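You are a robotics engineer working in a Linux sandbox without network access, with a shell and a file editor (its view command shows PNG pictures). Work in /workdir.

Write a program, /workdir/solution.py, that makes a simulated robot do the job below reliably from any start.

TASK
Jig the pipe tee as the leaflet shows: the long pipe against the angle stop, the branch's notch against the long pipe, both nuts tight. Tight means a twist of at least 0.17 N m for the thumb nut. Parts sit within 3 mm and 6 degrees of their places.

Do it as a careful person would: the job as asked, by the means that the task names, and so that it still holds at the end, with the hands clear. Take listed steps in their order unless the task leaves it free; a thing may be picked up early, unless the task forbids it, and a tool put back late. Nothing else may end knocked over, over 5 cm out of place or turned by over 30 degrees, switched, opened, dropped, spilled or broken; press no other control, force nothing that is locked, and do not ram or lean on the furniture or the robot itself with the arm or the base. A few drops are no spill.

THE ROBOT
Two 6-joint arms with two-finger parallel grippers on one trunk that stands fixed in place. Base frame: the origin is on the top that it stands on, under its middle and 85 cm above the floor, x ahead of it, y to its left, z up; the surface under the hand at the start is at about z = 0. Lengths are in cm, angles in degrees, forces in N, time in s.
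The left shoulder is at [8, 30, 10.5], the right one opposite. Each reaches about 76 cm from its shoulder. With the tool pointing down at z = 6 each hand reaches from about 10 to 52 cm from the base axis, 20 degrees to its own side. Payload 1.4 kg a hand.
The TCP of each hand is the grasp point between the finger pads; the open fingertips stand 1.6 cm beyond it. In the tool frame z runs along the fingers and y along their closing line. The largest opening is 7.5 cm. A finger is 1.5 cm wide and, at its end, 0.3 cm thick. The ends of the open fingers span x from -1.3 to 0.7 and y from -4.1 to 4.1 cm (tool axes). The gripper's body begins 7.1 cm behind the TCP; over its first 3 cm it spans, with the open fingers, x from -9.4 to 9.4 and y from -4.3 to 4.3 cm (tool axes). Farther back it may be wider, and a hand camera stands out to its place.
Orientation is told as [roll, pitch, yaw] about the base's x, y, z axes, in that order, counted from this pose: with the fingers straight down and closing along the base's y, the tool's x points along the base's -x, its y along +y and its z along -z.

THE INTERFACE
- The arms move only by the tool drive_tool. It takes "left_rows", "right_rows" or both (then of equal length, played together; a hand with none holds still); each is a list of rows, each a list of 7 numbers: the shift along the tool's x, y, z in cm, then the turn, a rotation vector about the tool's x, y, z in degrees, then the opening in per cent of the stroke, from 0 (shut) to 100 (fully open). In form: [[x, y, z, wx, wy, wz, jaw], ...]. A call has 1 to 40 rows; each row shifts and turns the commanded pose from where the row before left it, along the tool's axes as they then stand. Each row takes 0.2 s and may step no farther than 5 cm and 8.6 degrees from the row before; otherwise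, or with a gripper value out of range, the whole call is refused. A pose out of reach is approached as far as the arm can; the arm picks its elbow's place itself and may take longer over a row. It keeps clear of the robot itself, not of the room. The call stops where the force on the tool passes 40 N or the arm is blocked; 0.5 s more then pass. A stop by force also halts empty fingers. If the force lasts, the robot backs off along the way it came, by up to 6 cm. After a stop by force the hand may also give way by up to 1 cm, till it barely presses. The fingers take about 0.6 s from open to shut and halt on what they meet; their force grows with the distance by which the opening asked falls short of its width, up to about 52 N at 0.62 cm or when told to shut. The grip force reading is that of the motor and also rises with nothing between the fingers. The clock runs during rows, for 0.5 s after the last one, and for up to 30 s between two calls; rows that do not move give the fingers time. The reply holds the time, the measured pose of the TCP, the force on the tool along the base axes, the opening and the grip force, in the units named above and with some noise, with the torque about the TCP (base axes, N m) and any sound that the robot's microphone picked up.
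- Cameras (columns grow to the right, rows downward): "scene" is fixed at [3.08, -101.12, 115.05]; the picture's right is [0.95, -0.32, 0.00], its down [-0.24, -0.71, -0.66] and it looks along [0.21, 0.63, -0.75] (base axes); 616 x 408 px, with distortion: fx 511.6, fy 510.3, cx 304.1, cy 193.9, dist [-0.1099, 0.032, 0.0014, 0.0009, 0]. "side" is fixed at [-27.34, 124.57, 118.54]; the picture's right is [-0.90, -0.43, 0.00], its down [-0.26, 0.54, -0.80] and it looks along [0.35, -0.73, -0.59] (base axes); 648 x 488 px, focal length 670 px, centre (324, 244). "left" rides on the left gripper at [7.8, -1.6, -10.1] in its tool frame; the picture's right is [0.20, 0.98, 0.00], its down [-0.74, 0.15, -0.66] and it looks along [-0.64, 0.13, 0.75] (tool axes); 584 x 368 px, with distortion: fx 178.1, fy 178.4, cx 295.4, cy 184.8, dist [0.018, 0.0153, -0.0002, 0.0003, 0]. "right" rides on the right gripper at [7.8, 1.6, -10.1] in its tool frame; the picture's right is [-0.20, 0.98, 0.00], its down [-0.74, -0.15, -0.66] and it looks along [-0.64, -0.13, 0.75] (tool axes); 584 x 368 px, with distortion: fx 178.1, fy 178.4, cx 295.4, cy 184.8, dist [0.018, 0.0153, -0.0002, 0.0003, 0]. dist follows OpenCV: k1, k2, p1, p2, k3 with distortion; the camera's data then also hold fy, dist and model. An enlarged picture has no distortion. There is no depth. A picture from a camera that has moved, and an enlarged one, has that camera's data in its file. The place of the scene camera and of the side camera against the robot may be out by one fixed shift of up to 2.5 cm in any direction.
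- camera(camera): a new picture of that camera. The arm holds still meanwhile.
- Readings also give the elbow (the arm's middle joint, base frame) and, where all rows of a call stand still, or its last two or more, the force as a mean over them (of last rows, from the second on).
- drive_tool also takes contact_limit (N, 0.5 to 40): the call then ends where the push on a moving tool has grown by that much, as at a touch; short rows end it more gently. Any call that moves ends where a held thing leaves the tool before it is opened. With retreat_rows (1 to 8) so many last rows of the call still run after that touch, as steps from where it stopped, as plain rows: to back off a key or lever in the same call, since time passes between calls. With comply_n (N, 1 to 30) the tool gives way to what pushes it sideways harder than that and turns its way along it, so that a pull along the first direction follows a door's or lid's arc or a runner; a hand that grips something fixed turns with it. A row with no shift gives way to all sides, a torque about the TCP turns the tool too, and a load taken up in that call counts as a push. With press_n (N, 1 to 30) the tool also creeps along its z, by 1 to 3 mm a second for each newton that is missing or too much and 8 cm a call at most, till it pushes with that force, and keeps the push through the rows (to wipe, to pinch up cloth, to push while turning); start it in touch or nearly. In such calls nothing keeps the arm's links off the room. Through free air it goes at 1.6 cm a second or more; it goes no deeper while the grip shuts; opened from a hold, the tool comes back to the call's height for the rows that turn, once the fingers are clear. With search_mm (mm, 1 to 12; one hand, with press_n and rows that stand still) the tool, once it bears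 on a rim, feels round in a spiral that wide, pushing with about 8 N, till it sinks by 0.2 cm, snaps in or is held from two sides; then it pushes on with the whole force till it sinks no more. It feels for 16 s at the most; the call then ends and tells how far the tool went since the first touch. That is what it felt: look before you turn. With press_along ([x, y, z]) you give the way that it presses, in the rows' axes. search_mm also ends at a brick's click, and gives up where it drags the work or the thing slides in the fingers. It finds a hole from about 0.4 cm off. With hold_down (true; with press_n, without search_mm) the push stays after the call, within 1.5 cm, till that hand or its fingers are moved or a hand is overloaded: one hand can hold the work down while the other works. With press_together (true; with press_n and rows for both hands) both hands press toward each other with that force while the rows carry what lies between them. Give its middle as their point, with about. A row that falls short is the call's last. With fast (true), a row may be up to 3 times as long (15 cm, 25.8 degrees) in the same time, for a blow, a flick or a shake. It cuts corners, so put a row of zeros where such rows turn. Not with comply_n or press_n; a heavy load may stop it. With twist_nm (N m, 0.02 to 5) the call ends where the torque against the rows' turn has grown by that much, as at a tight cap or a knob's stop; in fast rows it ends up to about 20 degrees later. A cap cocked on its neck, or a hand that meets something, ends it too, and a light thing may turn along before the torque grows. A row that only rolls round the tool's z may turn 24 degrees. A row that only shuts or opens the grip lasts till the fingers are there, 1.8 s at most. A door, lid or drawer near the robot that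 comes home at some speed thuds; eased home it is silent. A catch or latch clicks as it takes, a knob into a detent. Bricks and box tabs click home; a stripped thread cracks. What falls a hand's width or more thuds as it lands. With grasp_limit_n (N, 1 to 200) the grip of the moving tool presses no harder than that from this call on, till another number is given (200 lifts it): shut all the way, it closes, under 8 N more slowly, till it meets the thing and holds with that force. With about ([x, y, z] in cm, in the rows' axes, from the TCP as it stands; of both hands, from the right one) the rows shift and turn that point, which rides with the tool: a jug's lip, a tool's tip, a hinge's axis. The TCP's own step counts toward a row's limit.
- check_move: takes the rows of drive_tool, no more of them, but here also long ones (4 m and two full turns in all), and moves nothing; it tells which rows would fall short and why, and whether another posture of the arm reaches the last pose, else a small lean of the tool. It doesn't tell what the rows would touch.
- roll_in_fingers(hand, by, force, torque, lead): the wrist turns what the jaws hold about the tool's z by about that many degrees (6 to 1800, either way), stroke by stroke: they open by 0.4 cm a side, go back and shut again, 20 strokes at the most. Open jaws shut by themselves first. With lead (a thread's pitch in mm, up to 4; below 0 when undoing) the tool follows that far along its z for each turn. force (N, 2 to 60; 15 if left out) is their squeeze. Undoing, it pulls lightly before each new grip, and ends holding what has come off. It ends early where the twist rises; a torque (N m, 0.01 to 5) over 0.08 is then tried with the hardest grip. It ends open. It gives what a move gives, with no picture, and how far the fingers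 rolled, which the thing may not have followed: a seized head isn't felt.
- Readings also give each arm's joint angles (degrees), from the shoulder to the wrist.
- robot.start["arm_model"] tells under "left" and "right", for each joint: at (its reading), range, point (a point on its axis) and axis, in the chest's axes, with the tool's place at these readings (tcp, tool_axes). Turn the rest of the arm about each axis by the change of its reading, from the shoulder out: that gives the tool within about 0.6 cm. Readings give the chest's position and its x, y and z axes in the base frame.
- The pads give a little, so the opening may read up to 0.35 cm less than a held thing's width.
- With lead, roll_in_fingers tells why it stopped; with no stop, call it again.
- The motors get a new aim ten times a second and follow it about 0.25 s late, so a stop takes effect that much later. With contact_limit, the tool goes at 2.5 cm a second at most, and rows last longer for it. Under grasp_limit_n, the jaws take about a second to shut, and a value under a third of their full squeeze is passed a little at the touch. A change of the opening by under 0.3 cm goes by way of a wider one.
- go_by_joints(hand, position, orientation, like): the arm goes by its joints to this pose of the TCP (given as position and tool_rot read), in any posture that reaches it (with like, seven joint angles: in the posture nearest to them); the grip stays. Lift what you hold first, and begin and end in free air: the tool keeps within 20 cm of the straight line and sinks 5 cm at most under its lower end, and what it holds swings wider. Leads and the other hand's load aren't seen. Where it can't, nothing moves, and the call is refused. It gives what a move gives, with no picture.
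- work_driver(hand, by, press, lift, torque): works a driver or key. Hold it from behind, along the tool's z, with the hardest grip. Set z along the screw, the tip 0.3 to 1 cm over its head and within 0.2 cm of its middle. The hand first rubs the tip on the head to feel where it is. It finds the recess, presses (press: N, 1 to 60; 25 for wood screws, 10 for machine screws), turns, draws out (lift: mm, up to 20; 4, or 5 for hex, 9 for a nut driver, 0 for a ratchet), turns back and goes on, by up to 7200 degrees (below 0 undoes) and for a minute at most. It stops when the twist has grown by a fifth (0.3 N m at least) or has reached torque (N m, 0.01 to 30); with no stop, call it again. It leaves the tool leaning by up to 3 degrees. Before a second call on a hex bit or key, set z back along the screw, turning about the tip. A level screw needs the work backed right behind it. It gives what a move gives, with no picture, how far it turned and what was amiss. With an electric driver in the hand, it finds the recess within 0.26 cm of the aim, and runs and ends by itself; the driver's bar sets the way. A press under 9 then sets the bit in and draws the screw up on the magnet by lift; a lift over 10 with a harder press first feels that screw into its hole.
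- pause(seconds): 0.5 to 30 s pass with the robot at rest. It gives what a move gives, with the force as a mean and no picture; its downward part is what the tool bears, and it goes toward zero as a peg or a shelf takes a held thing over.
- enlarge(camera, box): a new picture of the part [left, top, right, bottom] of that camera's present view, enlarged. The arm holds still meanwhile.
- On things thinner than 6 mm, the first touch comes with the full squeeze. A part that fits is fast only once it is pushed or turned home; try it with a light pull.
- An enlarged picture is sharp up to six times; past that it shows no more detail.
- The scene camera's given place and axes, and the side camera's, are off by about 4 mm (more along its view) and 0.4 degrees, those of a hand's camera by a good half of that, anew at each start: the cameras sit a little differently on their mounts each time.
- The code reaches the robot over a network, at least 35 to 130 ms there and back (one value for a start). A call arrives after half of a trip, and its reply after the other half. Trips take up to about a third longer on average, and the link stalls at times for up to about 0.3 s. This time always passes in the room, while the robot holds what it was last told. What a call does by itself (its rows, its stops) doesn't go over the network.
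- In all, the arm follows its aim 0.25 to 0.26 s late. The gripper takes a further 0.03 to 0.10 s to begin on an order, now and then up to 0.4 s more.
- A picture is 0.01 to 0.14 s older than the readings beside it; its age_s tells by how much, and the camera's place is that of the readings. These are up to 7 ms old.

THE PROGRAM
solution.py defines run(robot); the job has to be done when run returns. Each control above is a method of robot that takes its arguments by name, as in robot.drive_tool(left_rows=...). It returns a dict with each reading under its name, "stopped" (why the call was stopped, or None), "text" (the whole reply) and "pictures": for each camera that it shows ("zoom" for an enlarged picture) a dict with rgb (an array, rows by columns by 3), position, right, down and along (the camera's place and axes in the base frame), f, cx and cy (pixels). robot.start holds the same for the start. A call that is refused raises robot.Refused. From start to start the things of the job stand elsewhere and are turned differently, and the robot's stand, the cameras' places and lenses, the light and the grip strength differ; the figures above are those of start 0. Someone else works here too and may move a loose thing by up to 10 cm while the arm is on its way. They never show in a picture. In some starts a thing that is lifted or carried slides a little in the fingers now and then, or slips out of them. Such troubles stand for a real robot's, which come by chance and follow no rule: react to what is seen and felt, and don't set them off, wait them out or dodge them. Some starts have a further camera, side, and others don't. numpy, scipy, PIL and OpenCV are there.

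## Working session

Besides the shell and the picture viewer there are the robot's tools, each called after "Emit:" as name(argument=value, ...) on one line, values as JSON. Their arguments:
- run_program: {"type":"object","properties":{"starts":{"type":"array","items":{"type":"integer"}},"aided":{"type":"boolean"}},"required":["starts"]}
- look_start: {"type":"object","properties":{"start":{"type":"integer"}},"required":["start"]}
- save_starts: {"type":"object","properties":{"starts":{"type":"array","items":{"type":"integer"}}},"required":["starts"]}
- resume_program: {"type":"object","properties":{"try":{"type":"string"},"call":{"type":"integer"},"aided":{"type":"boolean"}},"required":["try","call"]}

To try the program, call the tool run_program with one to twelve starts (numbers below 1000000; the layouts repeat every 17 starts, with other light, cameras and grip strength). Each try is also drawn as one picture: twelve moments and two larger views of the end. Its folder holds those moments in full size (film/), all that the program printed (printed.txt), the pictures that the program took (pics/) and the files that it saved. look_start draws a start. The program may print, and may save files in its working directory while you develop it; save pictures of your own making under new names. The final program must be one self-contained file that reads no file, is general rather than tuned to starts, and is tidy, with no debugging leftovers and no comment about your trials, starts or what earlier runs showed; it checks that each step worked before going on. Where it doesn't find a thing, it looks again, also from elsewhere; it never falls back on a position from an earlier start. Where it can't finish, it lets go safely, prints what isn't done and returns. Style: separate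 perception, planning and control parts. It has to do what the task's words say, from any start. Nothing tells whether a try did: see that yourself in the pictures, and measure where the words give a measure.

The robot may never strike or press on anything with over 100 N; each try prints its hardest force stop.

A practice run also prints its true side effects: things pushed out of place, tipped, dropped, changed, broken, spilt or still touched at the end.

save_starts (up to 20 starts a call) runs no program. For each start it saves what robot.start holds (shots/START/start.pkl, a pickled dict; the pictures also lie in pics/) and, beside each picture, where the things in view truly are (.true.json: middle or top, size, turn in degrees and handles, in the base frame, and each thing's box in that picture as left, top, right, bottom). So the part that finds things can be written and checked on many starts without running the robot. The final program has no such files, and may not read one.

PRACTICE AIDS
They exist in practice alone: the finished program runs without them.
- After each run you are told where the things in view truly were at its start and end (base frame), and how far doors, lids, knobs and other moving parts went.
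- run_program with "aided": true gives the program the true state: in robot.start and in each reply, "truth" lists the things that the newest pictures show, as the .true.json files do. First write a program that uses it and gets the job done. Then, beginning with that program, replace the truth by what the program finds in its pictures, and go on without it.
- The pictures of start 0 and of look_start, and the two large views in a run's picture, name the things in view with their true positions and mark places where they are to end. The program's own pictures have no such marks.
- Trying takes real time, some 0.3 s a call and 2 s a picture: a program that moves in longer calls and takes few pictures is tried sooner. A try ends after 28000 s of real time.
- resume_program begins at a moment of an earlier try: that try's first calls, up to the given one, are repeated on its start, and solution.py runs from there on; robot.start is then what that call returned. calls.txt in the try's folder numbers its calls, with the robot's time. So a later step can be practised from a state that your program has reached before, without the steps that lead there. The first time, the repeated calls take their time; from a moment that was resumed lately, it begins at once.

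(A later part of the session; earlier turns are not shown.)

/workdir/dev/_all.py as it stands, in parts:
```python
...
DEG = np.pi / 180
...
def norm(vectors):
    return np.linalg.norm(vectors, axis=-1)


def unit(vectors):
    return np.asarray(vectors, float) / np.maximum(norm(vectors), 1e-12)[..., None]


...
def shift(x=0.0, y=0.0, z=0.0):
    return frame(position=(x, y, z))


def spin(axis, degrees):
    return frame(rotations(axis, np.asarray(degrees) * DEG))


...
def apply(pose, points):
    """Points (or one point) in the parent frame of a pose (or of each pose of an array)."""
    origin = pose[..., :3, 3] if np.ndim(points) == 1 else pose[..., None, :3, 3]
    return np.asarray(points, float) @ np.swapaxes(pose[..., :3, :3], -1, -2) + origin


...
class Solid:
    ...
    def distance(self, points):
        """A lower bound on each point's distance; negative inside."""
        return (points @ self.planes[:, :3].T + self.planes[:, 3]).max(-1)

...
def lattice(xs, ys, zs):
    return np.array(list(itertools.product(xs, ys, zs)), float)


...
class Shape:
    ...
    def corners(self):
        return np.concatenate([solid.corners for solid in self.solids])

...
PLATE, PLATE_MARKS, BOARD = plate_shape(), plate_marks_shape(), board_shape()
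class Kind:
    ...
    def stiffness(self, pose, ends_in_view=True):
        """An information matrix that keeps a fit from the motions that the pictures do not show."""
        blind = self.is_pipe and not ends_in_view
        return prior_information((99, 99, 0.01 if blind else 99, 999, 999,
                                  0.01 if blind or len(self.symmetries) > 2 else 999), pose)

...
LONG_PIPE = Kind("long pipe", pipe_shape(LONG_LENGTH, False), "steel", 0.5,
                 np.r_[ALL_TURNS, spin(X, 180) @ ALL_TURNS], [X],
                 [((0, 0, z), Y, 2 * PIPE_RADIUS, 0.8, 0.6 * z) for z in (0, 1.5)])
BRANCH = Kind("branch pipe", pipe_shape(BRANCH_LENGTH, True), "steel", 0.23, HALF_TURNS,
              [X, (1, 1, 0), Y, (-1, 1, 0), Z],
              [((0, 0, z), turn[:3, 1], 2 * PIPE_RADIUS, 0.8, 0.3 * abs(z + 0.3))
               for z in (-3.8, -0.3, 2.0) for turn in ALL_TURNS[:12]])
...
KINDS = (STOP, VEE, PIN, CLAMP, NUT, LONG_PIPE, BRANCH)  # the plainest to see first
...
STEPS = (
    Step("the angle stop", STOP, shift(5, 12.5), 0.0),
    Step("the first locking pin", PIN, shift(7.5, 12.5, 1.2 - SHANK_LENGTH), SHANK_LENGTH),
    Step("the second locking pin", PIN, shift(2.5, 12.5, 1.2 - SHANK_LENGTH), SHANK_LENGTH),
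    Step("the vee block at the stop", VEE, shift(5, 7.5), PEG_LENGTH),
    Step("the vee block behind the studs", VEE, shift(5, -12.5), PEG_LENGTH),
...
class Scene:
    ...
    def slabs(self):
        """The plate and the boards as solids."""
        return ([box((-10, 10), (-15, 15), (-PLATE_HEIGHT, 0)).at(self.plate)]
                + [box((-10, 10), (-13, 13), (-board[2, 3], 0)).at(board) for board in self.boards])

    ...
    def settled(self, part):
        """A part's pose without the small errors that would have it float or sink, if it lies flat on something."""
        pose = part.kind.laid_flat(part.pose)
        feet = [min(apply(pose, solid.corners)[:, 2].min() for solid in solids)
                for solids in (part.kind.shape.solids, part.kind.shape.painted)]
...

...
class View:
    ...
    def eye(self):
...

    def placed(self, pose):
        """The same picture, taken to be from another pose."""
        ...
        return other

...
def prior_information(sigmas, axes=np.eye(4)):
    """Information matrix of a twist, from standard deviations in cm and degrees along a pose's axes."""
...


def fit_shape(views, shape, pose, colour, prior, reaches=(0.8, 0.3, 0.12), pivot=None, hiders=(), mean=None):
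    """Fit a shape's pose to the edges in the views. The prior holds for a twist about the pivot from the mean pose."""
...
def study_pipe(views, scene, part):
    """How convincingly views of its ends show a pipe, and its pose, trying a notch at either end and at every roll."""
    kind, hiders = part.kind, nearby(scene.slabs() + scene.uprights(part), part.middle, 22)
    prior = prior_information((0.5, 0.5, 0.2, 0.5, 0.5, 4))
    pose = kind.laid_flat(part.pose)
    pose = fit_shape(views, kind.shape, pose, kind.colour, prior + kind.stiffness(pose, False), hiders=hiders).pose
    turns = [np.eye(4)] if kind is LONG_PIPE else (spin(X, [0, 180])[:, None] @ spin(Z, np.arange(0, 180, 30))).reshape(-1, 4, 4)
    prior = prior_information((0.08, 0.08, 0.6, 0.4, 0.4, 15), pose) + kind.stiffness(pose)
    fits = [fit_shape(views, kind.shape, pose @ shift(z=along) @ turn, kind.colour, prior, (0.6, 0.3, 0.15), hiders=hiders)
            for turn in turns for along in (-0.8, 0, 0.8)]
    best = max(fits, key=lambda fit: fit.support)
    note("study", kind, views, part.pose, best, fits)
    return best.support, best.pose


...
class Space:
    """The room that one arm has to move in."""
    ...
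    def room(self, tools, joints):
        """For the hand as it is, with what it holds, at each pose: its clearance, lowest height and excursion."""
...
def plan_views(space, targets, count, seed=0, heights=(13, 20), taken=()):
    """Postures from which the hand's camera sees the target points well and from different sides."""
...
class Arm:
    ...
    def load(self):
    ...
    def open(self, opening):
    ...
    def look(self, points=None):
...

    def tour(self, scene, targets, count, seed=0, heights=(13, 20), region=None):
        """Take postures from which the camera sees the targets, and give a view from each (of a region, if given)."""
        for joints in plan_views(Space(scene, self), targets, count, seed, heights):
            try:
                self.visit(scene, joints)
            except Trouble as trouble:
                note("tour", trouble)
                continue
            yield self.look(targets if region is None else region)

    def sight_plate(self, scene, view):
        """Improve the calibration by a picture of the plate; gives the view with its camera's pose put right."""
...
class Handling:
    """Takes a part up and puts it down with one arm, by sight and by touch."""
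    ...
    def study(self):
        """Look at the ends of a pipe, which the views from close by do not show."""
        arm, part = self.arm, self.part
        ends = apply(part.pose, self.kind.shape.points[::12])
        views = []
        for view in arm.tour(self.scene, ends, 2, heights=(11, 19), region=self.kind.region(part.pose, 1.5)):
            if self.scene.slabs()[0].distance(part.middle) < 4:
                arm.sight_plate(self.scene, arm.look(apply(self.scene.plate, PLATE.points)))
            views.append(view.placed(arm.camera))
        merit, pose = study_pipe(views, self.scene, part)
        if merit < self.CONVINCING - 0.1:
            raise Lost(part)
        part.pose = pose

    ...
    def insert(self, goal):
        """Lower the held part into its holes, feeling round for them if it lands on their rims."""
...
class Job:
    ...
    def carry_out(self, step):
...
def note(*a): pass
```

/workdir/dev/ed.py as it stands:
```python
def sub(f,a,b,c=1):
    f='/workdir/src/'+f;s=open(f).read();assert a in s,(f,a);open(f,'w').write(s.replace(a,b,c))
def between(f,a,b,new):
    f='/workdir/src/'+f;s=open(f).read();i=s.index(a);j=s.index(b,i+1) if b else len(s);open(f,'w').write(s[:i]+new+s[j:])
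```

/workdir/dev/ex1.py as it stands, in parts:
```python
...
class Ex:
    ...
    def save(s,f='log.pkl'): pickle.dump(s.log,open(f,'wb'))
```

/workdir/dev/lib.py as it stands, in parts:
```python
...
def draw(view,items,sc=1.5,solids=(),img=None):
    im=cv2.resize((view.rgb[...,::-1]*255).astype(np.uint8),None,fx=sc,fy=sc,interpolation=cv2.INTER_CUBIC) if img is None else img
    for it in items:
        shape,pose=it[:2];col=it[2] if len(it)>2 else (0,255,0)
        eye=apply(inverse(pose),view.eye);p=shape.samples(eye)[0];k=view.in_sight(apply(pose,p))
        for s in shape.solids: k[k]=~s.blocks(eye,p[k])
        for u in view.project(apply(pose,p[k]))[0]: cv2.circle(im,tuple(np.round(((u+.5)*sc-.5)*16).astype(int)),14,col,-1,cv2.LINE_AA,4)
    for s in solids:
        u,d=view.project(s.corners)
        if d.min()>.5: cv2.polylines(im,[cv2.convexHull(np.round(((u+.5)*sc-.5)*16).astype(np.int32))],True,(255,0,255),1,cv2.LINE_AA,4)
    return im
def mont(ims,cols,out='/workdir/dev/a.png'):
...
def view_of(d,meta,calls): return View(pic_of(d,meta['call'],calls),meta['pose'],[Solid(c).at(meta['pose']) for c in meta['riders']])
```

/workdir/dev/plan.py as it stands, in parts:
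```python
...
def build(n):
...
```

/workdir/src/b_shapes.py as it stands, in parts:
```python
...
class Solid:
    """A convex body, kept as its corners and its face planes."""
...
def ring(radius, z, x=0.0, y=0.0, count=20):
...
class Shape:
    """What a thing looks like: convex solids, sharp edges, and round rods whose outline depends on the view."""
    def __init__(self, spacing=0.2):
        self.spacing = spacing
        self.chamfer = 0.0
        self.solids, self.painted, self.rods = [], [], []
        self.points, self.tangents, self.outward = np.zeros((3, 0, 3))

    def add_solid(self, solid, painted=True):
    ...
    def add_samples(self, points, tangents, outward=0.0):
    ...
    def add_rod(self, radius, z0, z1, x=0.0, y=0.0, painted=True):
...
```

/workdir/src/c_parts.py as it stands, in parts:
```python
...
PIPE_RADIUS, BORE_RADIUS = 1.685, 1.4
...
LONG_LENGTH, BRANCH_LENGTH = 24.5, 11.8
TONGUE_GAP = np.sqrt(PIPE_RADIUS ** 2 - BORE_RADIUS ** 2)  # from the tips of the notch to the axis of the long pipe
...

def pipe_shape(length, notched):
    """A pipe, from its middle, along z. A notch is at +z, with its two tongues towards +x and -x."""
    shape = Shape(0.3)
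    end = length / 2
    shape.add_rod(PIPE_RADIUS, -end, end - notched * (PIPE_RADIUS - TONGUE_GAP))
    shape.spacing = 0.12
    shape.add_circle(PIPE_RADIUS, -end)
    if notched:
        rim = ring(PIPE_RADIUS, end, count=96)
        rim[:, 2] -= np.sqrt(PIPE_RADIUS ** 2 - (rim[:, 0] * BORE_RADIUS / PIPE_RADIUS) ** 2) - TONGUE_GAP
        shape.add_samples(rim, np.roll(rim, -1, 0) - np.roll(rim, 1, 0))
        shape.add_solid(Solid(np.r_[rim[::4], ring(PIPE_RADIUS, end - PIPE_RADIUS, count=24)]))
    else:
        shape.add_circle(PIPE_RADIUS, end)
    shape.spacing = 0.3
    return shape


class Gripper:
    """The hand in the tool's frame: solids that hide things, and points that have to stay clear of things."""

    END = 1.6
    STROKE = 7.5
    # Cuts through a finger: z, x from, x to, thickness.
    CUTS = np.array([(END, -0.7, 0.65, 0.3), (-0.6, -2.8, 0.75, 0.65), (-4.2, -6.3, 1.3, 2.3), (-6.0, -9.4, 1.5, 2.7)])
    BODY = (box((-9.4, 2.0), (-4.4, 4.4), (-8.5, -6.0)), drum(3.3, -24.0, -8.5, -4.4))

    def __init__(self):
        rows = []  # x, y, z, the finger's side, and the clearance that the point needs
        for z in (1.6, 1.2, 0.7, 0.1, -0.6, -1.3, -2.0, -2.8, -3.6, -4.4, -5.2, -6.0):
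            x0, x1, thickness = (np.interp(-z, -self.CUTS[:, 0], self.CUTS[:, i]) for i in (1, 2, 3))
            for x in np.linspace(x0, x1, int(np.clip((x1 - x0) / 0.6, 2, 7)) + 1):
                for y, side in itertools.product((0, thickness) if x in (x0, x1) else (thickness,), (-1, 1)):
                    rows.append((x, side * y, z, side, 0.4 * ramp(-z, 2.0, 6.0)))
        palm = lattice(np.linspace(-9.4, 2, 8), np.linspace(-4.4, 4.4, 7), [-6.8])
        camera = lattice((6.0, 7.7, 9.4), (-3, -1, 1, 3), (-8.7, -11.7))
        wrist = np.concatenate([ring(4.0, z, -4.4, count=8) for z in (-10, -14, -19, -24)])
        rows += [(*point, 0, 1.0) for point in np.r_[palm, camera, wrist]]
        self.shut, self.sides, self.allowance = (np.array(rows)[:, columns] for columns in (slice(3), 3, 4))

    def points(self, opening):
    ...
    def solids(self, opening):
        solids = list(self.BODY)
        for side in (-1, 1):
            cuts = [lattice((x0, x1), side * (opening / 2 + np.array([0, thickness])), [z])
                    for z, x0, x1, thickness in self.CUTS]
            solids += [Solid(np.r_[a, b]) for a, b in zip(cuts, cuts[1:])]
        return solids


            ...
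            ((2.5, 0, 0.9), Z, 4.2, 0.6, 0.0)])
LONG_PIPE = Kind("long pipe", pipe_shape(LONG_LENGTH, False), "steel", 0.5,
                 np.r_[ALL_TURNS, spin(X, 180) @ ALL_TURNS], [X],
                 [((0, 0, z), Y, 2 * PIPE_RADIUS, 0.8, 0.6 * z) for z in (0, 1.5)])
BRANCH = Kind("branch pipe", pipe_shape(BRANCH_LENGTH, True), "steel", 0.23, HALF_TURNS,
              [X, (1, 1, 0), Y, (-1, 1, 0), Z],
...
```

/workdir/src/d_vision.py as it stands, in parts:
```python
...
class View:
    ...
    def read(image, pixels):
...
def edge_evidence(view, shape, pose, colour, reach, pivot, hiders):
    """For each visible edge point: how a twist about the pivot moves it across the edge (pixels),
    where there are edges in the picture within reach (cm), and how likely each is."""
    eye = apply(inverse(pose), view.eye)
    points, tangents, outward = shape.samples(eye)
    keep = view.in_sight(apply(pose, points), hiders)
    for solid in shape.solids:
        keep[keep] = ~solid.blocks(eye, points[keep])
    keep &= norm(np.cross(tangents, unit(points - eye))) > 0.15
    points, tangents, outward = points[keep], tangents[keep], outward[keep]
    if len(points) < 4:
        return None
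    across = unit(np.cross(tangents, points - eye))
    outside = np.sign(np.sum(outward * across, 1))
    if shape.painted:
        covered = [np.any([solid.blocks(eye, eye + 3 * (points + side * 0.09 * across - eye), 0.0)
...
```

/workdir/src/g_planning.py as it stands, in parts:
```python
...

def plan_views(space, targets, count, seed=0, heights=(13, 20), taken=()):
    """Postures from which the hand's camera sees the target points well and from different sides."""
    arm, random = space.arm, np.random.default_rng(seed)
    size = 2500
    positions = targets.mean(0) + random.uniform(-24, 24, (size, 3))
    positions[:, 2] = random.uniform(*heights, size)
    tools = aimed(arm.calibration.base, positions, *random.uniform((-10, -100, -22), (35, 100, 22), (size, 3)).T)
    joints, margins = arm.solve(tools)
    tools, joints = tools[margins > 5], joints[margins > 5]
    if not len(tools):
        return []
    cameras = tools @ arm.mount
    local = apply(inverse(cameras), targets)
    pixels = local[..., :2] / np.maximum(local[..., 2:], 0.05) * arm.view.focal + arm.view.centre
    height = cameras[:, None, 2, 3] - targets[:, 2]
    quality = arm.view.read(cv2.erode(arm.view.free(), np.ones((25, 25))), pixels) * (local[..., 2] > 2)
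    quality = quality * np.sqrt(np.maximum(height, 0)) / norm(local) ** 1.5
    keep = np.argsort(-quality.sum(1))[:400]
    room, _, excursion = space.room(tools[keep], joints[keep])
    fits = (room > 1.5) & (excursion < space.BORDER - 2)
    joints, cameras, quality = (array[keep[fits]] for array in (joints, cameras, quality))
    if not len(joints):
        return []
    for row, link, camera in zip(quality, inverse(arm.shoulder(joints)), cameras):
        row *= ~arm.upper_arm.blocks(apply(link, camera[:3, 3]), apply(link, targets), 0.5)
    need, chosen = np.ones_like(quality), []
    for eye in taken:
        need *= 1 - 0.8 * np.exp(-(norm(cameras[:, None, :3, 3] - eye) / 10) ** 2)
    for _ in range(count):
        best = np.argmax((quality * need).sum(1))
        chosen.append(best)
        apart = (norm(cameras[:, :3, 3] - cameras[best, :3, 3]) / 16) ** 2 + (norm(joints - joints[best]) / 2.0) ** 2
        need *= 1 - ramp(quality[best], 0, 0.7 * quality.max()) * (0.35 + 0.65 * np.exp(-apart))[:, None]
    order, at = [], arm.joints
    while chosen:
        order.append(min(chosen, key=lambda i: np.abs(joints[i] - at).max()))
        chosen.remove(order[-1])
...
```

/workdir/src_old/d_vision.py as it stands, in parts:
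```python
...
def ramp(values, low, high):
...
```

```bash
cd /workdir; W=200 dev/lg 015_start0 "alight\|guess\|plate \|hover" | awk -F'[][ ]' '/^\[/{n=$2} n<=112' | grep -v "^$" | head -130
```

```text
[0 0s] step the long pipe
[7 424s] study long pipe sup 0.44 n 549 [35.28 -38.07 2.93] axis [0.99 -0.13 -0.02] x [0.02 -0. 1. ] [0.44]
 err [0.84 -0.06 -0.37] true [0.9 -29. 0.3] yaw -98.0 tilt 90
[7 424s] route long pipe 0.21859055196202257 [('right', (0.0)), ('right', (0.2))]
[10 429s] 0.56 long pipe sup 0.56 n 189 [35.29 -37.96 2.82] d [0.01 0.1 -0.11] [0.18 1.4 0.24]
 err [0.85 0.04 -0.48] true [0.9 -29. 0.3] yaw -98.0 tilt 90
[13 433s] 0.53 long pipe sup 0.53 n 132 [35.29 -37.98 3. ] d [-0. -0.02 0.18] [-0.05 -0.39 0.14]
 err [0.85 0.02 -0.3 ] true [0.9 -29. 0.3] yaw -98.0 tilt 90
[16 439s] feel 0.04 [-0.8 -1.1 0.7] False
[16 439s] at grasp [-0.17 0.04 -0.05 -0.1 0.26 -0.16]
[18 442s] width 3.34 3.37
[20 444s] 0.68 long pipe sup 0.69 n 68 [35.53 -38.07 5.47] d [-0.02 -0.02 0.1 ] [0.17 1.28 -0.1 ]
 err [0.69 0.03 -0.13] true [1.3 -29.1 2.6] yaw -98.0 tilt 89
[22 448s] 0.69 long pipe sup 0.69 n 66 [37.37 -12.16 14.17] d [0. -0. 0.03] [-0.07 0. -0.15]
 err [0.07 0.92 -0.13] true [4.1 -4.1 11.3] yaw -1.0 tilt 89
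[26 453s] 0.73 long pipe sup 0.73 n 67 [38.33 -12.56 12.46] d [0. -0. -0.02] [-0.24 -0. -0.19]
 err [0.03 0.9 -0.14] true [5.1 -4.5 9.6] yaw 0.0 tilt 90
[28 455s] 0.73 long pipe sup 0.74 n 68 [38.14 -12.54 12.41] d [-0.02 0. 0.01] [0.09 0. 0.1 ]
 err [0.03 0.93 -0.09] true [4.9 -4.5 9.5] yaw 0.0 tilt 89
[29 460s] feel 0.21 [-0.1 0.5 0.6] True
[30 461s] feel 0.18 [0.5 0.4 4.8] False
[30 461s] lowered -0.1689553052497308
[32 464s] slide 1.37 0.57 True [0.3 1.1 0. ] -0.12947484958741917
[33 465s] slide 0.57 -0.22 False [-0.2 -2.9 -2.5] -0.09745442989351094
[34 466s] slide -0.22 -0.79 False [-0.7 -1.5 -3.1] -0.12439776120537083
[35 467s] slide -0.79 -1.07 False [0.3 -4.3 -2.8] -0.13066361068911192
[36 468s] feel 0.07 [0.1 -3.6 -2. ] False
[45 478s] study long pipe sup 0.57 n 439 [38.17 -11.13 6.5 ] axis [0.02 -1. -0. ] x [0.26 0.01 -0.96] [0.57]
 err [-0.02 0.04 -0.1 ] true [5. -2.2 3.6] yaw 0.0 tilt 90
[45 478s] put [0.02 -0.09 0.08 -0.13 0.22 -0.16]
[45 478s] STATE the long pipe resume at 43
[45 478s] step the branch
[49 487s] study branch pipe sup 0.51 n 374 [39.12 -47.93 3.23] axis [0.99 -0.13 0.01] x [-0.03 -0.29 -0.96] [0.51 0.5 0.4 0.34 0.33 0.32]
 err [0.05 0.22 -0.07] true [5.4 -39.2 0.3] yaw -98.0 tilt 90
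[49 487s] route branch pipe 1.6691465421964082 [('right', (0.2)), ('right', (0.4))]
[52 493s] 0.56 branch pipe sup 0.58 n 197 [39.09 -48.08 3.08] d [-0.02 -0.15 -0.14] [-0. -0.04 -0.12]
 err [0.03 0.07 -0.22] true [5.4 -39.2 0.3] yaw -98.0 tilt 90
[56 499s] 0.56 branch pipe sup 0.59 n 196 [39.1 -48.01 3.08] d [0.01 0.07 -0.01] [0.02 0.18 0.04]
 err [0.04 0.14 -0.22] true [5.4 -39.2 0.3] yaw -98.0 tilt 90
[57 501s] feel 0.03 [0.7 -0.1 1. ] False
[57 501s] at grasp [-0.01 0.01 -0.03 -0.3 -0.04 -0.03]
[59 504s] width 3.33 3.37
[61 506s] 0.51 branch pipe sup 0.56 n 125 [39.01 -47.67 6.32] d [0.07 0.21 0.52] [-0.53 -4.19 2.02]
 err [0.15 0.39 0.42] true [5.2 -39.1 2.9] yaw -98.0 tilt 89
[63 511s] 0.47 branch pipe sup 0.49 n 125 [29.75 -9.43 8.87] d [0. -0.02 -0.28] [0.01 -0.51 -0.16]
 err [0.19 0.05 0.17] true [-3.6 -0.4 5.7] yaw -91.0 tilt 86
[66 515s] 0.51 branch pipe sup 0.53 n 125 [29.85 -9.13 7.68] d [-0. -0. -0.02] [-0. 0.1 -0.02]
 err [0.19 0.04 0.18] true [-3.5 -0.1 4.5] yaw -92.0 tilt 85
[67 517s] feel 0.33 [-0.7 -1.9 1.5] True
[68 518s] feel 0.13 [-0.4 0.3 6.2] False
[68 518s] lowered -0.2178919874710159
[70 521s] slide 1.46 0.48 True [-0.2 -0.3 -0.7] -0.20149399655631584
[71 522s] slide 0.48 0.02 False [-2.2 -1.2 -3.5] -0.11869003874921624
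[72 523s] slide 0.02 0.06 True [0.9 1.1 0.2] -0.18084134924682704
[73 524s] feel 0.02 [0.2 0.6 0.6] False
[82 536s] study branch pipe sup 0.54 n 338 [31.17 -9.02 6.59] axis [1. 0.01 0. ] x [-0. 0.45 -0.89] [0.54 0.52 0.47 0.42 0.42 0.4 ]
 err [0.01 0.03 -0.01] true [-2. 0. 3.6] yaw -90.0 tilt 90
[82 536s] put [0.15 -0.03 -0. -26.68 -0.24 0.24]
[82 536s] trouble the branch does not sit right
[83 540s] step the branch
[89 546s] study branch pipe sup 0.52 n 372 [31.17 -9.04 6.57] axis [1. 0.01 -0. ] x [-0.01 0.37 -0.93] [0.52 0.52 0.44 0.41 0.41 0.39]
 err [0.01 0.02 -0.03] true [-2. 0. 3.6] yaw -90.0 tilt 90
[89 546s] route branch pipe 1.7745332696003264 [('right', (0.2)), ('right', (0.6))]
[92 552s] 0.48 branch pipe sup 0.48 n 203 [31.17 -9.03 6.58] d [-0.01 0.01 0.01] [0.01 -0.68 0.12]
 err [0.01 0.02 -0.02] true [-2. 0. 3.6] yaw -90.0 tilt 90
[95 556s] 0.49 branch pipe sup 0.50 n 198 [31.17 -8.91 6.55] d [-0. 0.12 -0.03] [0. -0.09 0.14]
 err [0.01 0.14 -0.05] true [-2. 0. 3.6] yaw -90.0 tilt 90
[98 561s] feel 0.00 [-0.8 -1. -0.4] False
[98 561s] at grasp [0.04 0.08 0.01 -0.18 -0.01 -0.01]
[100 564s] width 3.31 3.37
[102 566s] 0.46 branch pipe sup 0.47 n 143 [30.85 -8.94 9.29] d [-0. -0. -0.04] [-0. 0.18 0.07]
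 err [0.09 0.12 -0.01] true [-2.4 0. 6.3] yaw -90.0 tilt 89
[104 568s] 0.41 branch pipe sup 0.43 n 130 [30.07 -8.56 9.82] d [0.04 0.25 0.33] [0.03 -3.44 2.28]
 err [0.12 0.31 0.32] true [-3.2 0.2 6.5] yaw -90.0 tilt 90
[107 572s] 0.38 branch pipe sup 0.40 n 131 [29.7 -8.99 7.64] d [0. 0.04 0.01] [0. -0.32 0.42]
 err [0.14 0.38 0.34] true [-3.6 -0.3 4.3] yaw -92.0 tilt 87
[109 574s] 0.38 branch pipe sup 0.40 n 132 [29.83 -9.02 7.5 ] d [0. 0. -0.] [0. -0.13 -0.01]
 err [0.17 0.35 0.4 ] true [-3.5 -0.3 4.1] yaw -92.0 tilt 86
[110 576s] feel 0.61 [0.1 -0.4 -2.5] True
[111 577s] feel 0.48 [-1.2 -1. -1.4] True
[112 578s] feel 0.40 [-1.1 -2. -0.9] True
[112 578s] lowered 0.06392975667662526
```

```bash
cd /workdir/dev; cat > study.py <<'E'
from lib import *
def studies(run):
    d='/workdir/runs/'+run;o=pickle.load(open(d+'/out.pkl','rb'));K={k.name:k for k in KINDS}
    return [([view_of(d,m,o['calls']) for m in n[2]],K[n[3]],n[4],n[5],n[6],n[1]['call']) for n in o['notes'] if n[0]=='study']
if __name__=='__main__':
    S=studies(sys.argv[1]);ims=[]
    for i in map(int,sys.argv[2:]):
        vs,k,p0,p,plate,c=S[i]
        for v in vs: ims.append(cv2.resize(draw(v,[(k.shape,p)],1.5),(876,552)))
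    mont(ims,2)
E
python study.py 015_start0 0 2 3; cp a.png b.png; python show.py 015_start0 13 56 61 66 102 104
```

```text
(no output)
```

View /workdir/dev/b.png

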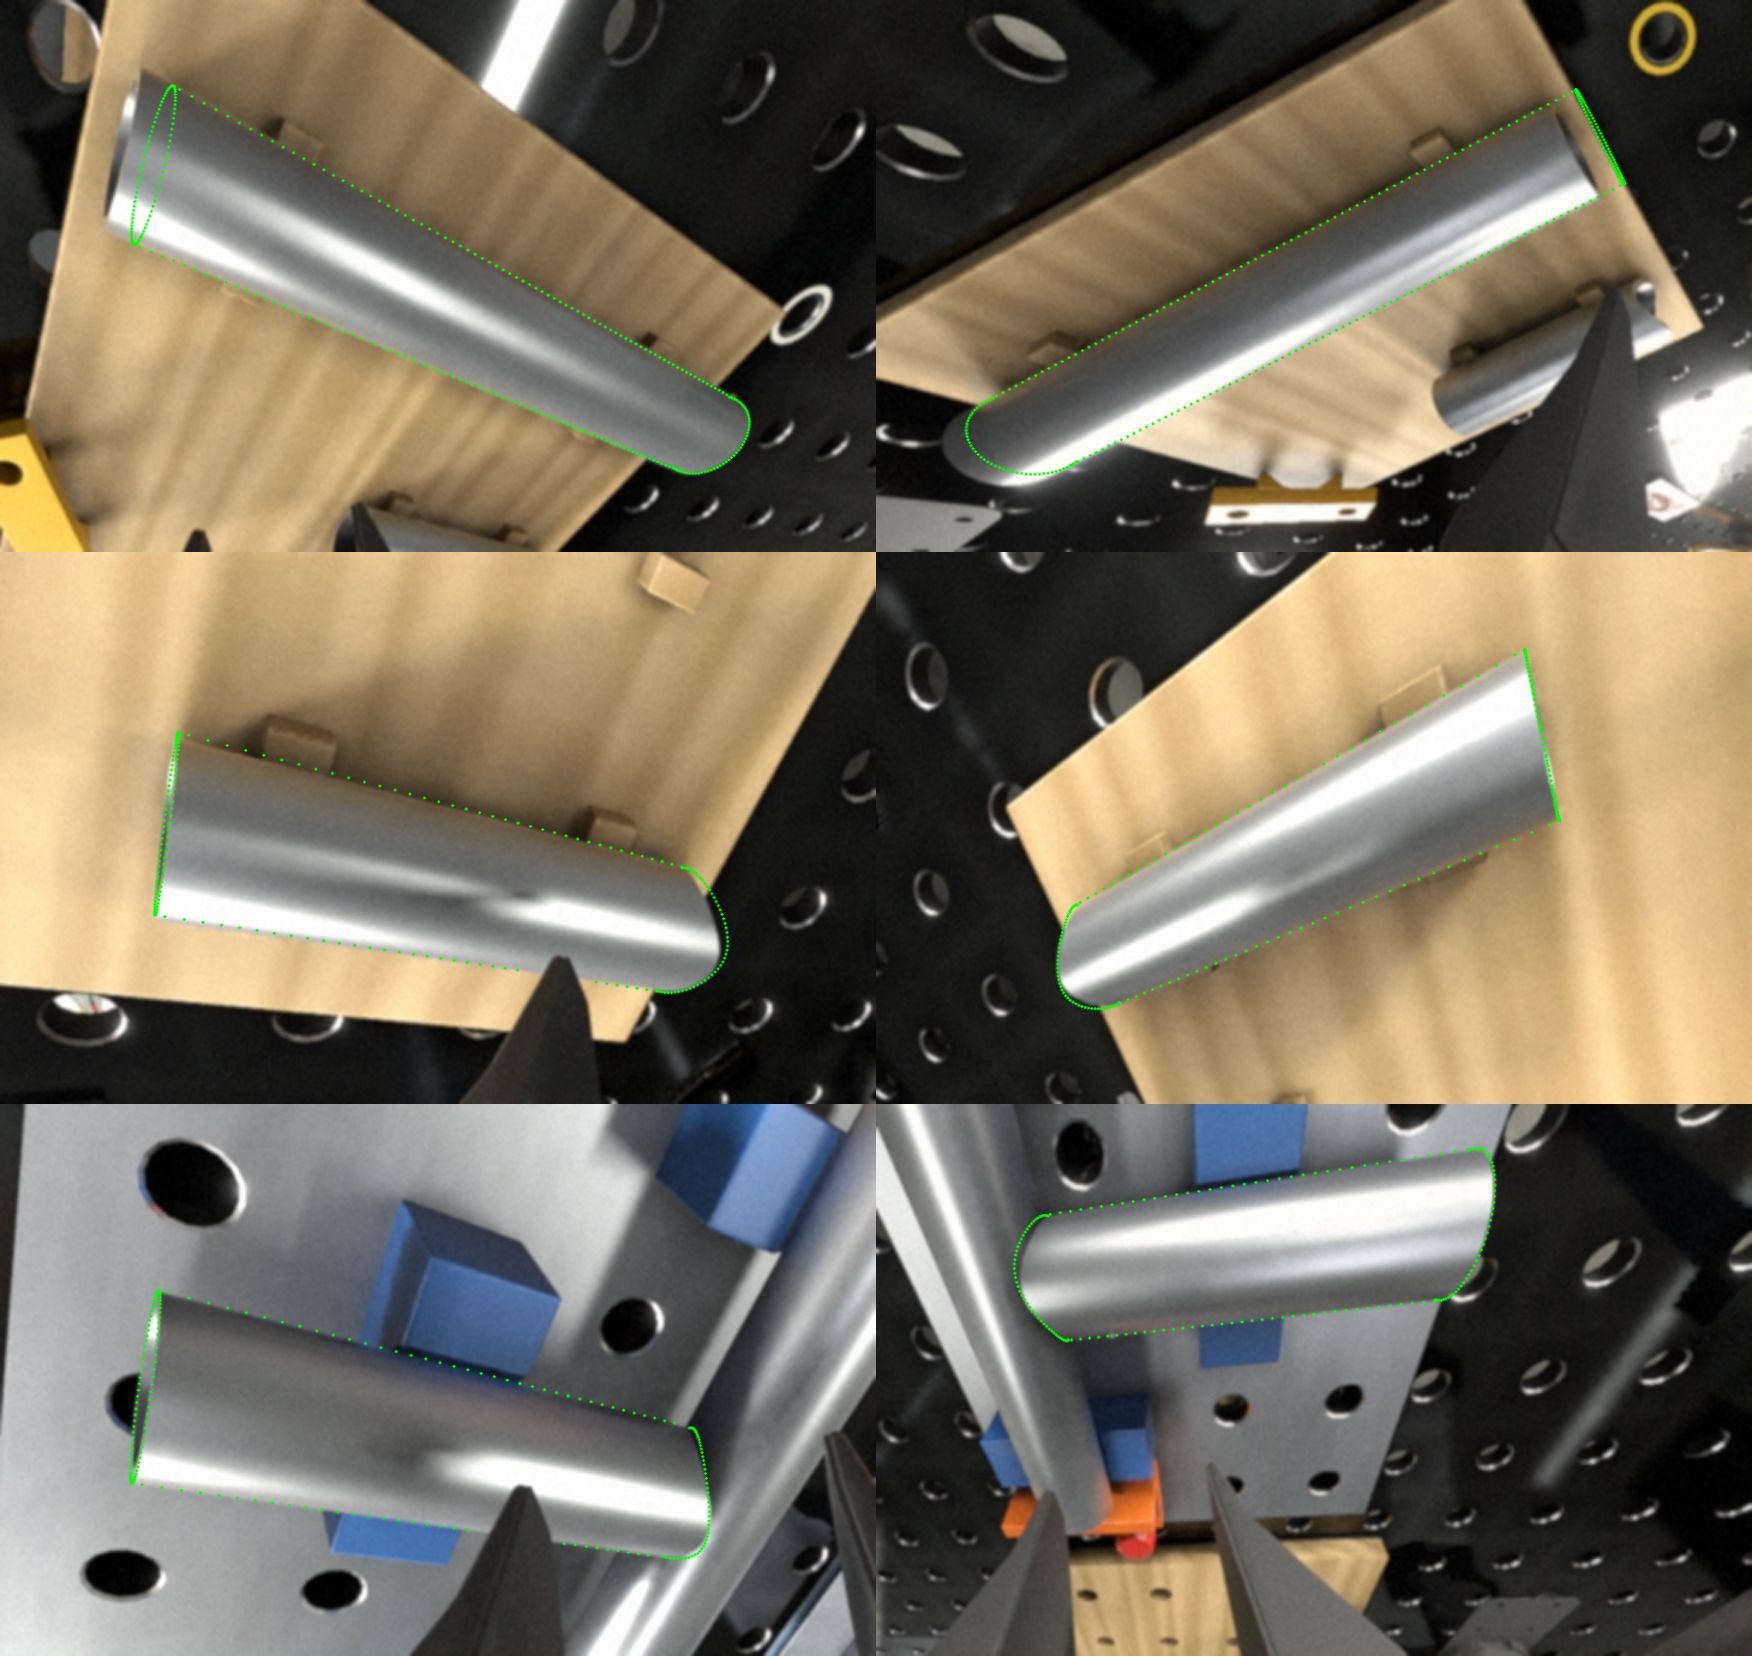

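View /workdir/dev/a.png

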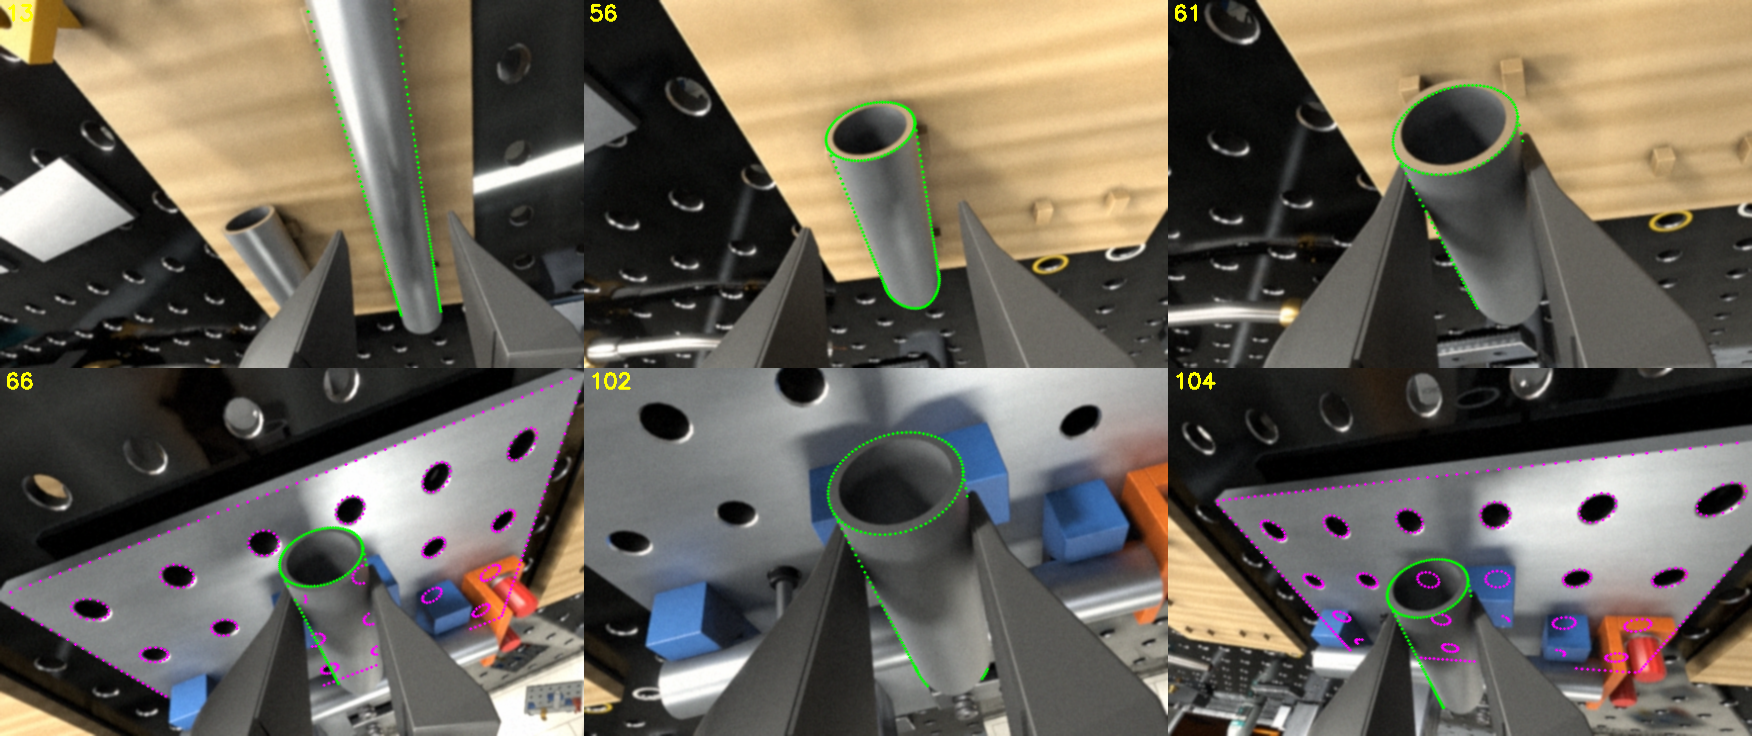

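```bash
cd /workdir/dev; cat > t.py <<'E'
from ed import *
between('c_parts.py','def pipe_shape(','class Gripper:','''class Wall:
    """The wall of a pipe, from its middle, along z. A notch is at +z, with its two tongues towards +x and -x."""

    def __init__(self, length, notched):
        self.end, self.notched = length / 2, notched

    def top(self, points):
        """Where the wall ends on the side of each point."""
        across = BORE_RADIUS * unit(points[..., :2])[..., 0]
        return self.end - self.notched * (np.sqrt(PIPE_RADIUS ** 2 - across ** 2) - TONGUE_GAP)

    def blocks(self, eye, points, margin=-0.03):
        sight = eye - points
        run = np.maximum(norm(sight[:, :2]) ** 2, 1e-9)
        middle = -np.sum(points[:, :2] * sight[:, :2], 1) / run
        blocked = np.zeros(len(points), bool)
        for radius, side in itertools.product((BORE_RADIUS - margin, PIPE_RADIUS + margin), (-1, 1)):
            square = middle ** 2 + (radius ** 2 - norm(points[:, :2]) ** 2) / run
            share = middle + side * np.sqrt(np.maximum(square, 0))
            crossing = points + share[:, None] * sight
            within = (crossing[:, 2] > -self.end - margin) & (crossing[:, 2] < self.top(crossing) + margin)
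            blocked |= (square > 0) & (share > 0) & within
        return blocked


def pipe_shape(wall):
    shape = Shape(0.4)
    shape.screens = [wall]
    shape.add_rod(PIPE_RADIUS, -wall.end, wall.top(Y))
    for radius in (BORE_RADIUS, PIPE_RADIUS):
        near, far = ring(radius, -wall.end, count=72), ring(radius, 0, count=72)
        far[:, 2] = wall.top(far)
        for rim in (near, far):
            shape.add_samples(rim, np.roll(rim, -1, 0) - np.roll(rim, 1, 0))
    if wall.notched:
        shape.add_solid(Solid(np.r_[far[::3], ring(PIPE_RADIUS, wall.end - PIPE_RADIUS, count=24)]))
    return shape


''')
sub('c_parts.py','pipe_shape(LONG_LENGTH, False)','pipe_shape(Wall(LONG_LENGTH, False))')
sub('c_parts.py','pipe_shape(BRANCH_LENGTH, True)','pipe_shape(Wall(BRANCH_LENGTH, True))')
sub('b_shapes.py','''        self.solids, self.painted, self.rods = [], [], []
''','''        self.solids, self.painted, self.rods = [], [], []
        self.screens = self.solids  # what hides its own edges
''')
sub('d_vision.py','''    for solid in shape.solids:
        keep[keep] = ~solid.blocks(eye, points[keep])''','''    for screen in shape.screens:
        keep[keep] = ~screen.blocks(eye, points[keep])''')
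between('c_parts.py','    # Cuts through a finger','    BODY =','''    # Cuts through a finger: z, x of its back as it is seen and as it bears on things, x of its front, thickness.
    CUTS = np.array([(END, -0.5, -0.7, 0.6, 0.3), (-0.6, -2.0, -2.8, 0.75, 0.65), (-4.2, -5.2, -6.3, 1.3, 2.3),
                     (-6.0, -9.4, -9.4, 1.5, 2.7)])
''')
sub('c_parts.py','for i in (1, 2, 3))','for i in (2, 3, 4))')
sub('c_parts.py','for z, x0, x1, thickness in self.CUTS]','for z, x0, _, x1, thickness in self.CUTS]')
sub('g_planning.py','heights=(13, 20), taken=()):\n    """Postures from which the hand\'s camera sees the target points well and from different sides."""',
 'heights=(13, 20), fronts=None):\n    """Postures from which the hand\'s camera sees the targets well and from different sides, or each from its front."""')
sub('g_planning.py','''    keep = np.argsort(-quality.sum(1))[:400]
''','''    if fronts is not None:
        quality *= ramp(np.sum(unit(cameras[:, None, :3, 3] - targets) * fronts, -1), 0, 1) ** 3
    keep = np.argsort(-(quality / np.maximum(quality.max(0), 1e-9) if fronts is not None else quality).sum(1))[:400]
''')
sub('g_planning.py','''    for eye in taken:
        need *= 1 - 0.8 * np.exp(-(norm(cameras[:, None, :3, 3] - eye) / 10) ** 2)
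''','')
s=open('lib.py').read().replace('for s in shape.solids: k[k]','for s in shape.screens: k[k]');open('lib.py','w').write(s)
E
python t.py; sed -n '/^def plan_views/,$p' ../src/g_planning.py; cat fake.py
```

```text
def plan_views(space, targets, count, seed=0, heights=(13, 20), fronts=None):
    """Postures from which the hand's camera sees the targets well and from different sides, or each from its front."""
    arm, random = space.arm, np.random.default_rng(seed)
    size = 2500
    positions = targets.mean(0) + random.uniform(-24, 24, (size, 3))
    positions[:, 2] = random.uniform(*heights, size)
    tools = aimed(arm.calibration.base, positions, *random.uniform((-10, -100, -22), (35, 100, 22), (size, 3)).T)
    joints, margins = arm.solve(tools)
    tools, joints = tools[margins > 5], joints[margins > 5]
    if not len(tools):
        return []
    cameras = tools @ arm.mount
    local = apply(inverse(cameras), targets)
    pixels = local[..., :2] / np.maximum(local[..., 2:], 0.05) * arm.view.focal + arm.view.centre
    height = cameras[:, None, 2, 3] - targets[:, 2]
    quality = arm.view.read(cv2.erode(arm.view.free(), np.ones((25, 25))), pixels) * (local[..., 2] > 2)
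    quality = quality * np.sqrt(np.maximum(height, 0)) / norm(local) ** 1.5
    if fronts is not None:
        quality *= ramp(np.sum(unit(cameras[:, None, :3, 3] - targets) * fronts, -1), 0, 1) ** 3
    keep = np.argsort(-(quality / np.maximum(quality.max(0), 1e-9) if fronts is not None else quality).sum(1))[:400]
    room, _, excursion = space.room(tools[keep], joints[keep])
    fits = (room > 1.5) & (excursion < space.BORDER - 2)
    joints, cameras, quality = (array[keep[fits]] for array in (joints, cameras, quality))
    if not len(joints):
        return []
    for row, link, camera in zip(quality, inverse(arm.shoulder(joints)), cameras):
        row *= ~arm.upper_arm.blocks(apply(link, camera[:3, 3]), apply(link, targets), 0.5)
    need, chosen = np.ones_like(quality), []
    for _ in range(count):
        best = np.argmax((quality * need).sum(1))
        chosen.append(best)
        apart = (norm(cameras[:, :3, 3] - cameras[best, :3, 3]) / 16) ** 2 + (norm(joints - joints[best]) / 2.0) ** 2
        need *= 1 - ramp(quality[best], 0, 0.7 * quality.max()) * (0.35 + 0.65 * np.exp(-apart))[:, None]
    order, at = [], arm.joints
    while chosen:
        order.append(min(chosen, key=lambda i: np.abs(joints[i] - at).max()))
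        chosen.remove(order[-1])
        at = joints[order[-1]]
    return list(joints[order])
"""a kinematic stand-in for the robot, to catch plain bugs"""
import sys,os,pickle
sys.path[:0]=['/workdir/dev','/workdir']
from lib import *
class Fake:
    class Refused(Exception): pass
    def __init__(s,n):
        s.start=pickle.load(open(f'/workdir/shots/{n}/start.pkl','rb'));s.P={h:reading_pose(s.start,h) for h in HANDS};s.t=0;s.o={h:7.5 for h in HANDS}
    def drive_tool(s,**k):
        r={'stopped':None}
        for h in HANDS:
            for row in k.get(h+'_rows',[]):
                assert norm(row[:3])<=5 and norm(row[3:6])<=8.6,row
                s.P[h]=s.P[h]@frame(rot(np.array(row[3:6])*DEG),row[:3]);s.t+=.2;s.o[h]=row[6]*.075
            r[h+'_position']=s.P[h][:3,3].tolist();r[h+'_tool_rot']=Rotation.from_matrix(s.P[h][:3,:3]@TOOL_DOWN).as_euler('xyz',degrees=True).tolist();r[h+'_opening']=s.o[h]
        s.t+=.6;r['time_s']=s.t;return r
    def camera(s,camera): return {'pictures':{camera:s.start['pictures'][camera]},'stopped':None}
    def enlarge(s,camera,box): return {'pictures':{'zoom':s.start['pictures'][camera]},'stopped':None}
if __name__=='__main__':
    os.makedirs('/tmp/fake',exist_ok=True);os.chdir('/tmp/fake');import solution;solution.run(Fake(int(sys.argv[1])));print(open('log.txt').read()[-2500:])
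```

```bash
cd /workdir/dev; cat > t.py <<'E'
from ed import *
sub('g_planning.py','fronts=None):\n    """Postures from which the hand\'s camera sees the targets well and from different sides, or each from its front."""','front=None):\n    """Postures from which the hand\'s camera sees the target points well and from different sides, or from a front."""')
between('g_planning.py','    if fronts is not None:','    room, _, excursion = space.room(tools[keep]','''    if front is not None:
        quality *= ramp(unit(cameras[:, None, :3, 3] - targets) @ unit(front), -0.3, 1) ** 4
    keep = np.argsort(-quality.sum(1))[:400]
''')
sub('g_planning.py','size = 2500','size = 2500 if front is None else 12000')
between('i_control.py','    def tour(','            try:','''    def tour(self, scene, targets, count, seed=0, heights=(13, 20), front=None):
        """Take postures from which the hand's camera sees the targets, and give a view from each."""
        for joints in plan_views(Space(scene, self), targets, count, seed, heights, front):
''')
sub('i_control.py','self.look(targets if region is None else region)','self.look(targets)')
between('j_skills.py','        ends = apply(part.pose, self.kind.shape.points','        merit, pose = study_pipe','''        views = []
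        for side in (-1, 1):
            outward = side * part.pose[:3, 2]
            end = part.middle + (self.kind.shape.corners[:, 2].max() - 1.0) * outward
            for view in arm.tour(self.scene, end + lattice(*[(-2.2, 2.2)] * 3), 1, 0, (10, 19), outward + Z):
                if self.scene.slabs()[0].distance(part.middle) < 4:
                    arm.sight_plate(self.scene, arm.look(apply(self.scene.plate, PLATE.points)))
                views.append(view.placed(arm.camera))
''')
between('f_search.py','    prior = prior_information((0.5, 0.5, 0.2, 0.5, 0.5, 4))','    best = max(fits, key=lambda fit: fit.support)\n    note("study"','''    turns = spin(X, [0, 180])[:, None] @ spin(Z, np.arange(0, 180, 30)) if kind is BRANCH else np.eye(4)
    pose = scene.settled(part)
    prior = prior_information((0.6, 0.6, 0.15, 0.7, 0.7, 4))
    prior += prior_information((99, 99, 99, 999, 999, 0.01), pose)
    free = np.kron([[0, 0], [0, 1]], np.outer(pose[:3, 2], pose[:3, 2]))
    prior = (np.eye(6) - free) @ prior @ (np.eye(6) - free) + free / (15 * DEG) ** 2 + kind.stiffness(pose)
    fits = [fit_shape(views, kind.shape, pose @ shift(z=along) @ turn, kind.colour, prior, (0.7, 0.4, 0.2, 0.1), hiders=hiders)
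            for turn in turns.reshape(-1, 4, 4) for along in (-1.2, -0.6, 0, 0.6, 1.2)]
''')
E
python t.py
cat > x.py <<'E'
sc=job.scene
for kind in (LONG_PIPE,BRANCH):
    for p in [p for p in sc.parts if p.kind is kind]:
        arm=min(job.workers,key=lambda a:norm(a.calibration.base-p.middle));p0=p.pose
        try: Handling(arm,sc,p).study()
        except Trouble as e: log('study failed',e)
        p.pose=p0
for step in STEPS[:6]:
    job.carry_out(step);save(step.name)
E
echo '{"script":"/workdir/dev/x.py","troubles":4}' > cfg.json; python plan.py 0 | cut -c1-200; python - <<'E'
import sys;sys.path.insert(0,'.')
from plan import *
job=build(0);sc=job.scene
import _all
for k in (LONG_PIPE,BRANCH):
    p=[p for p in sc.parts if p.kind is k][0]
    for a in job.arms: a.calibration.sightings=[0]*6
    t=time.time()
    try: Handling(job.arms[1],sc,p).study()
    except Lost as e: print(e,time.time()-t)
E
```

```text
0 ang:L0.1[8,8] loc:L0.3[15,15] loc:L0.5[15,15] vee:L6.1[38,38] vee:L4.9[0,0]R1.8[8,8] vee:L1.4[15,15] lon:R0.2[0,15] bra:R1.1[0,0] bri:R1.2[15,15] thu:R2.7[15,15] thu:R3.0[23,23] 8s
a long pipe is not where it was 0.8579397201538086
a branch pipe is not where it was 3.3174521923065186
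```

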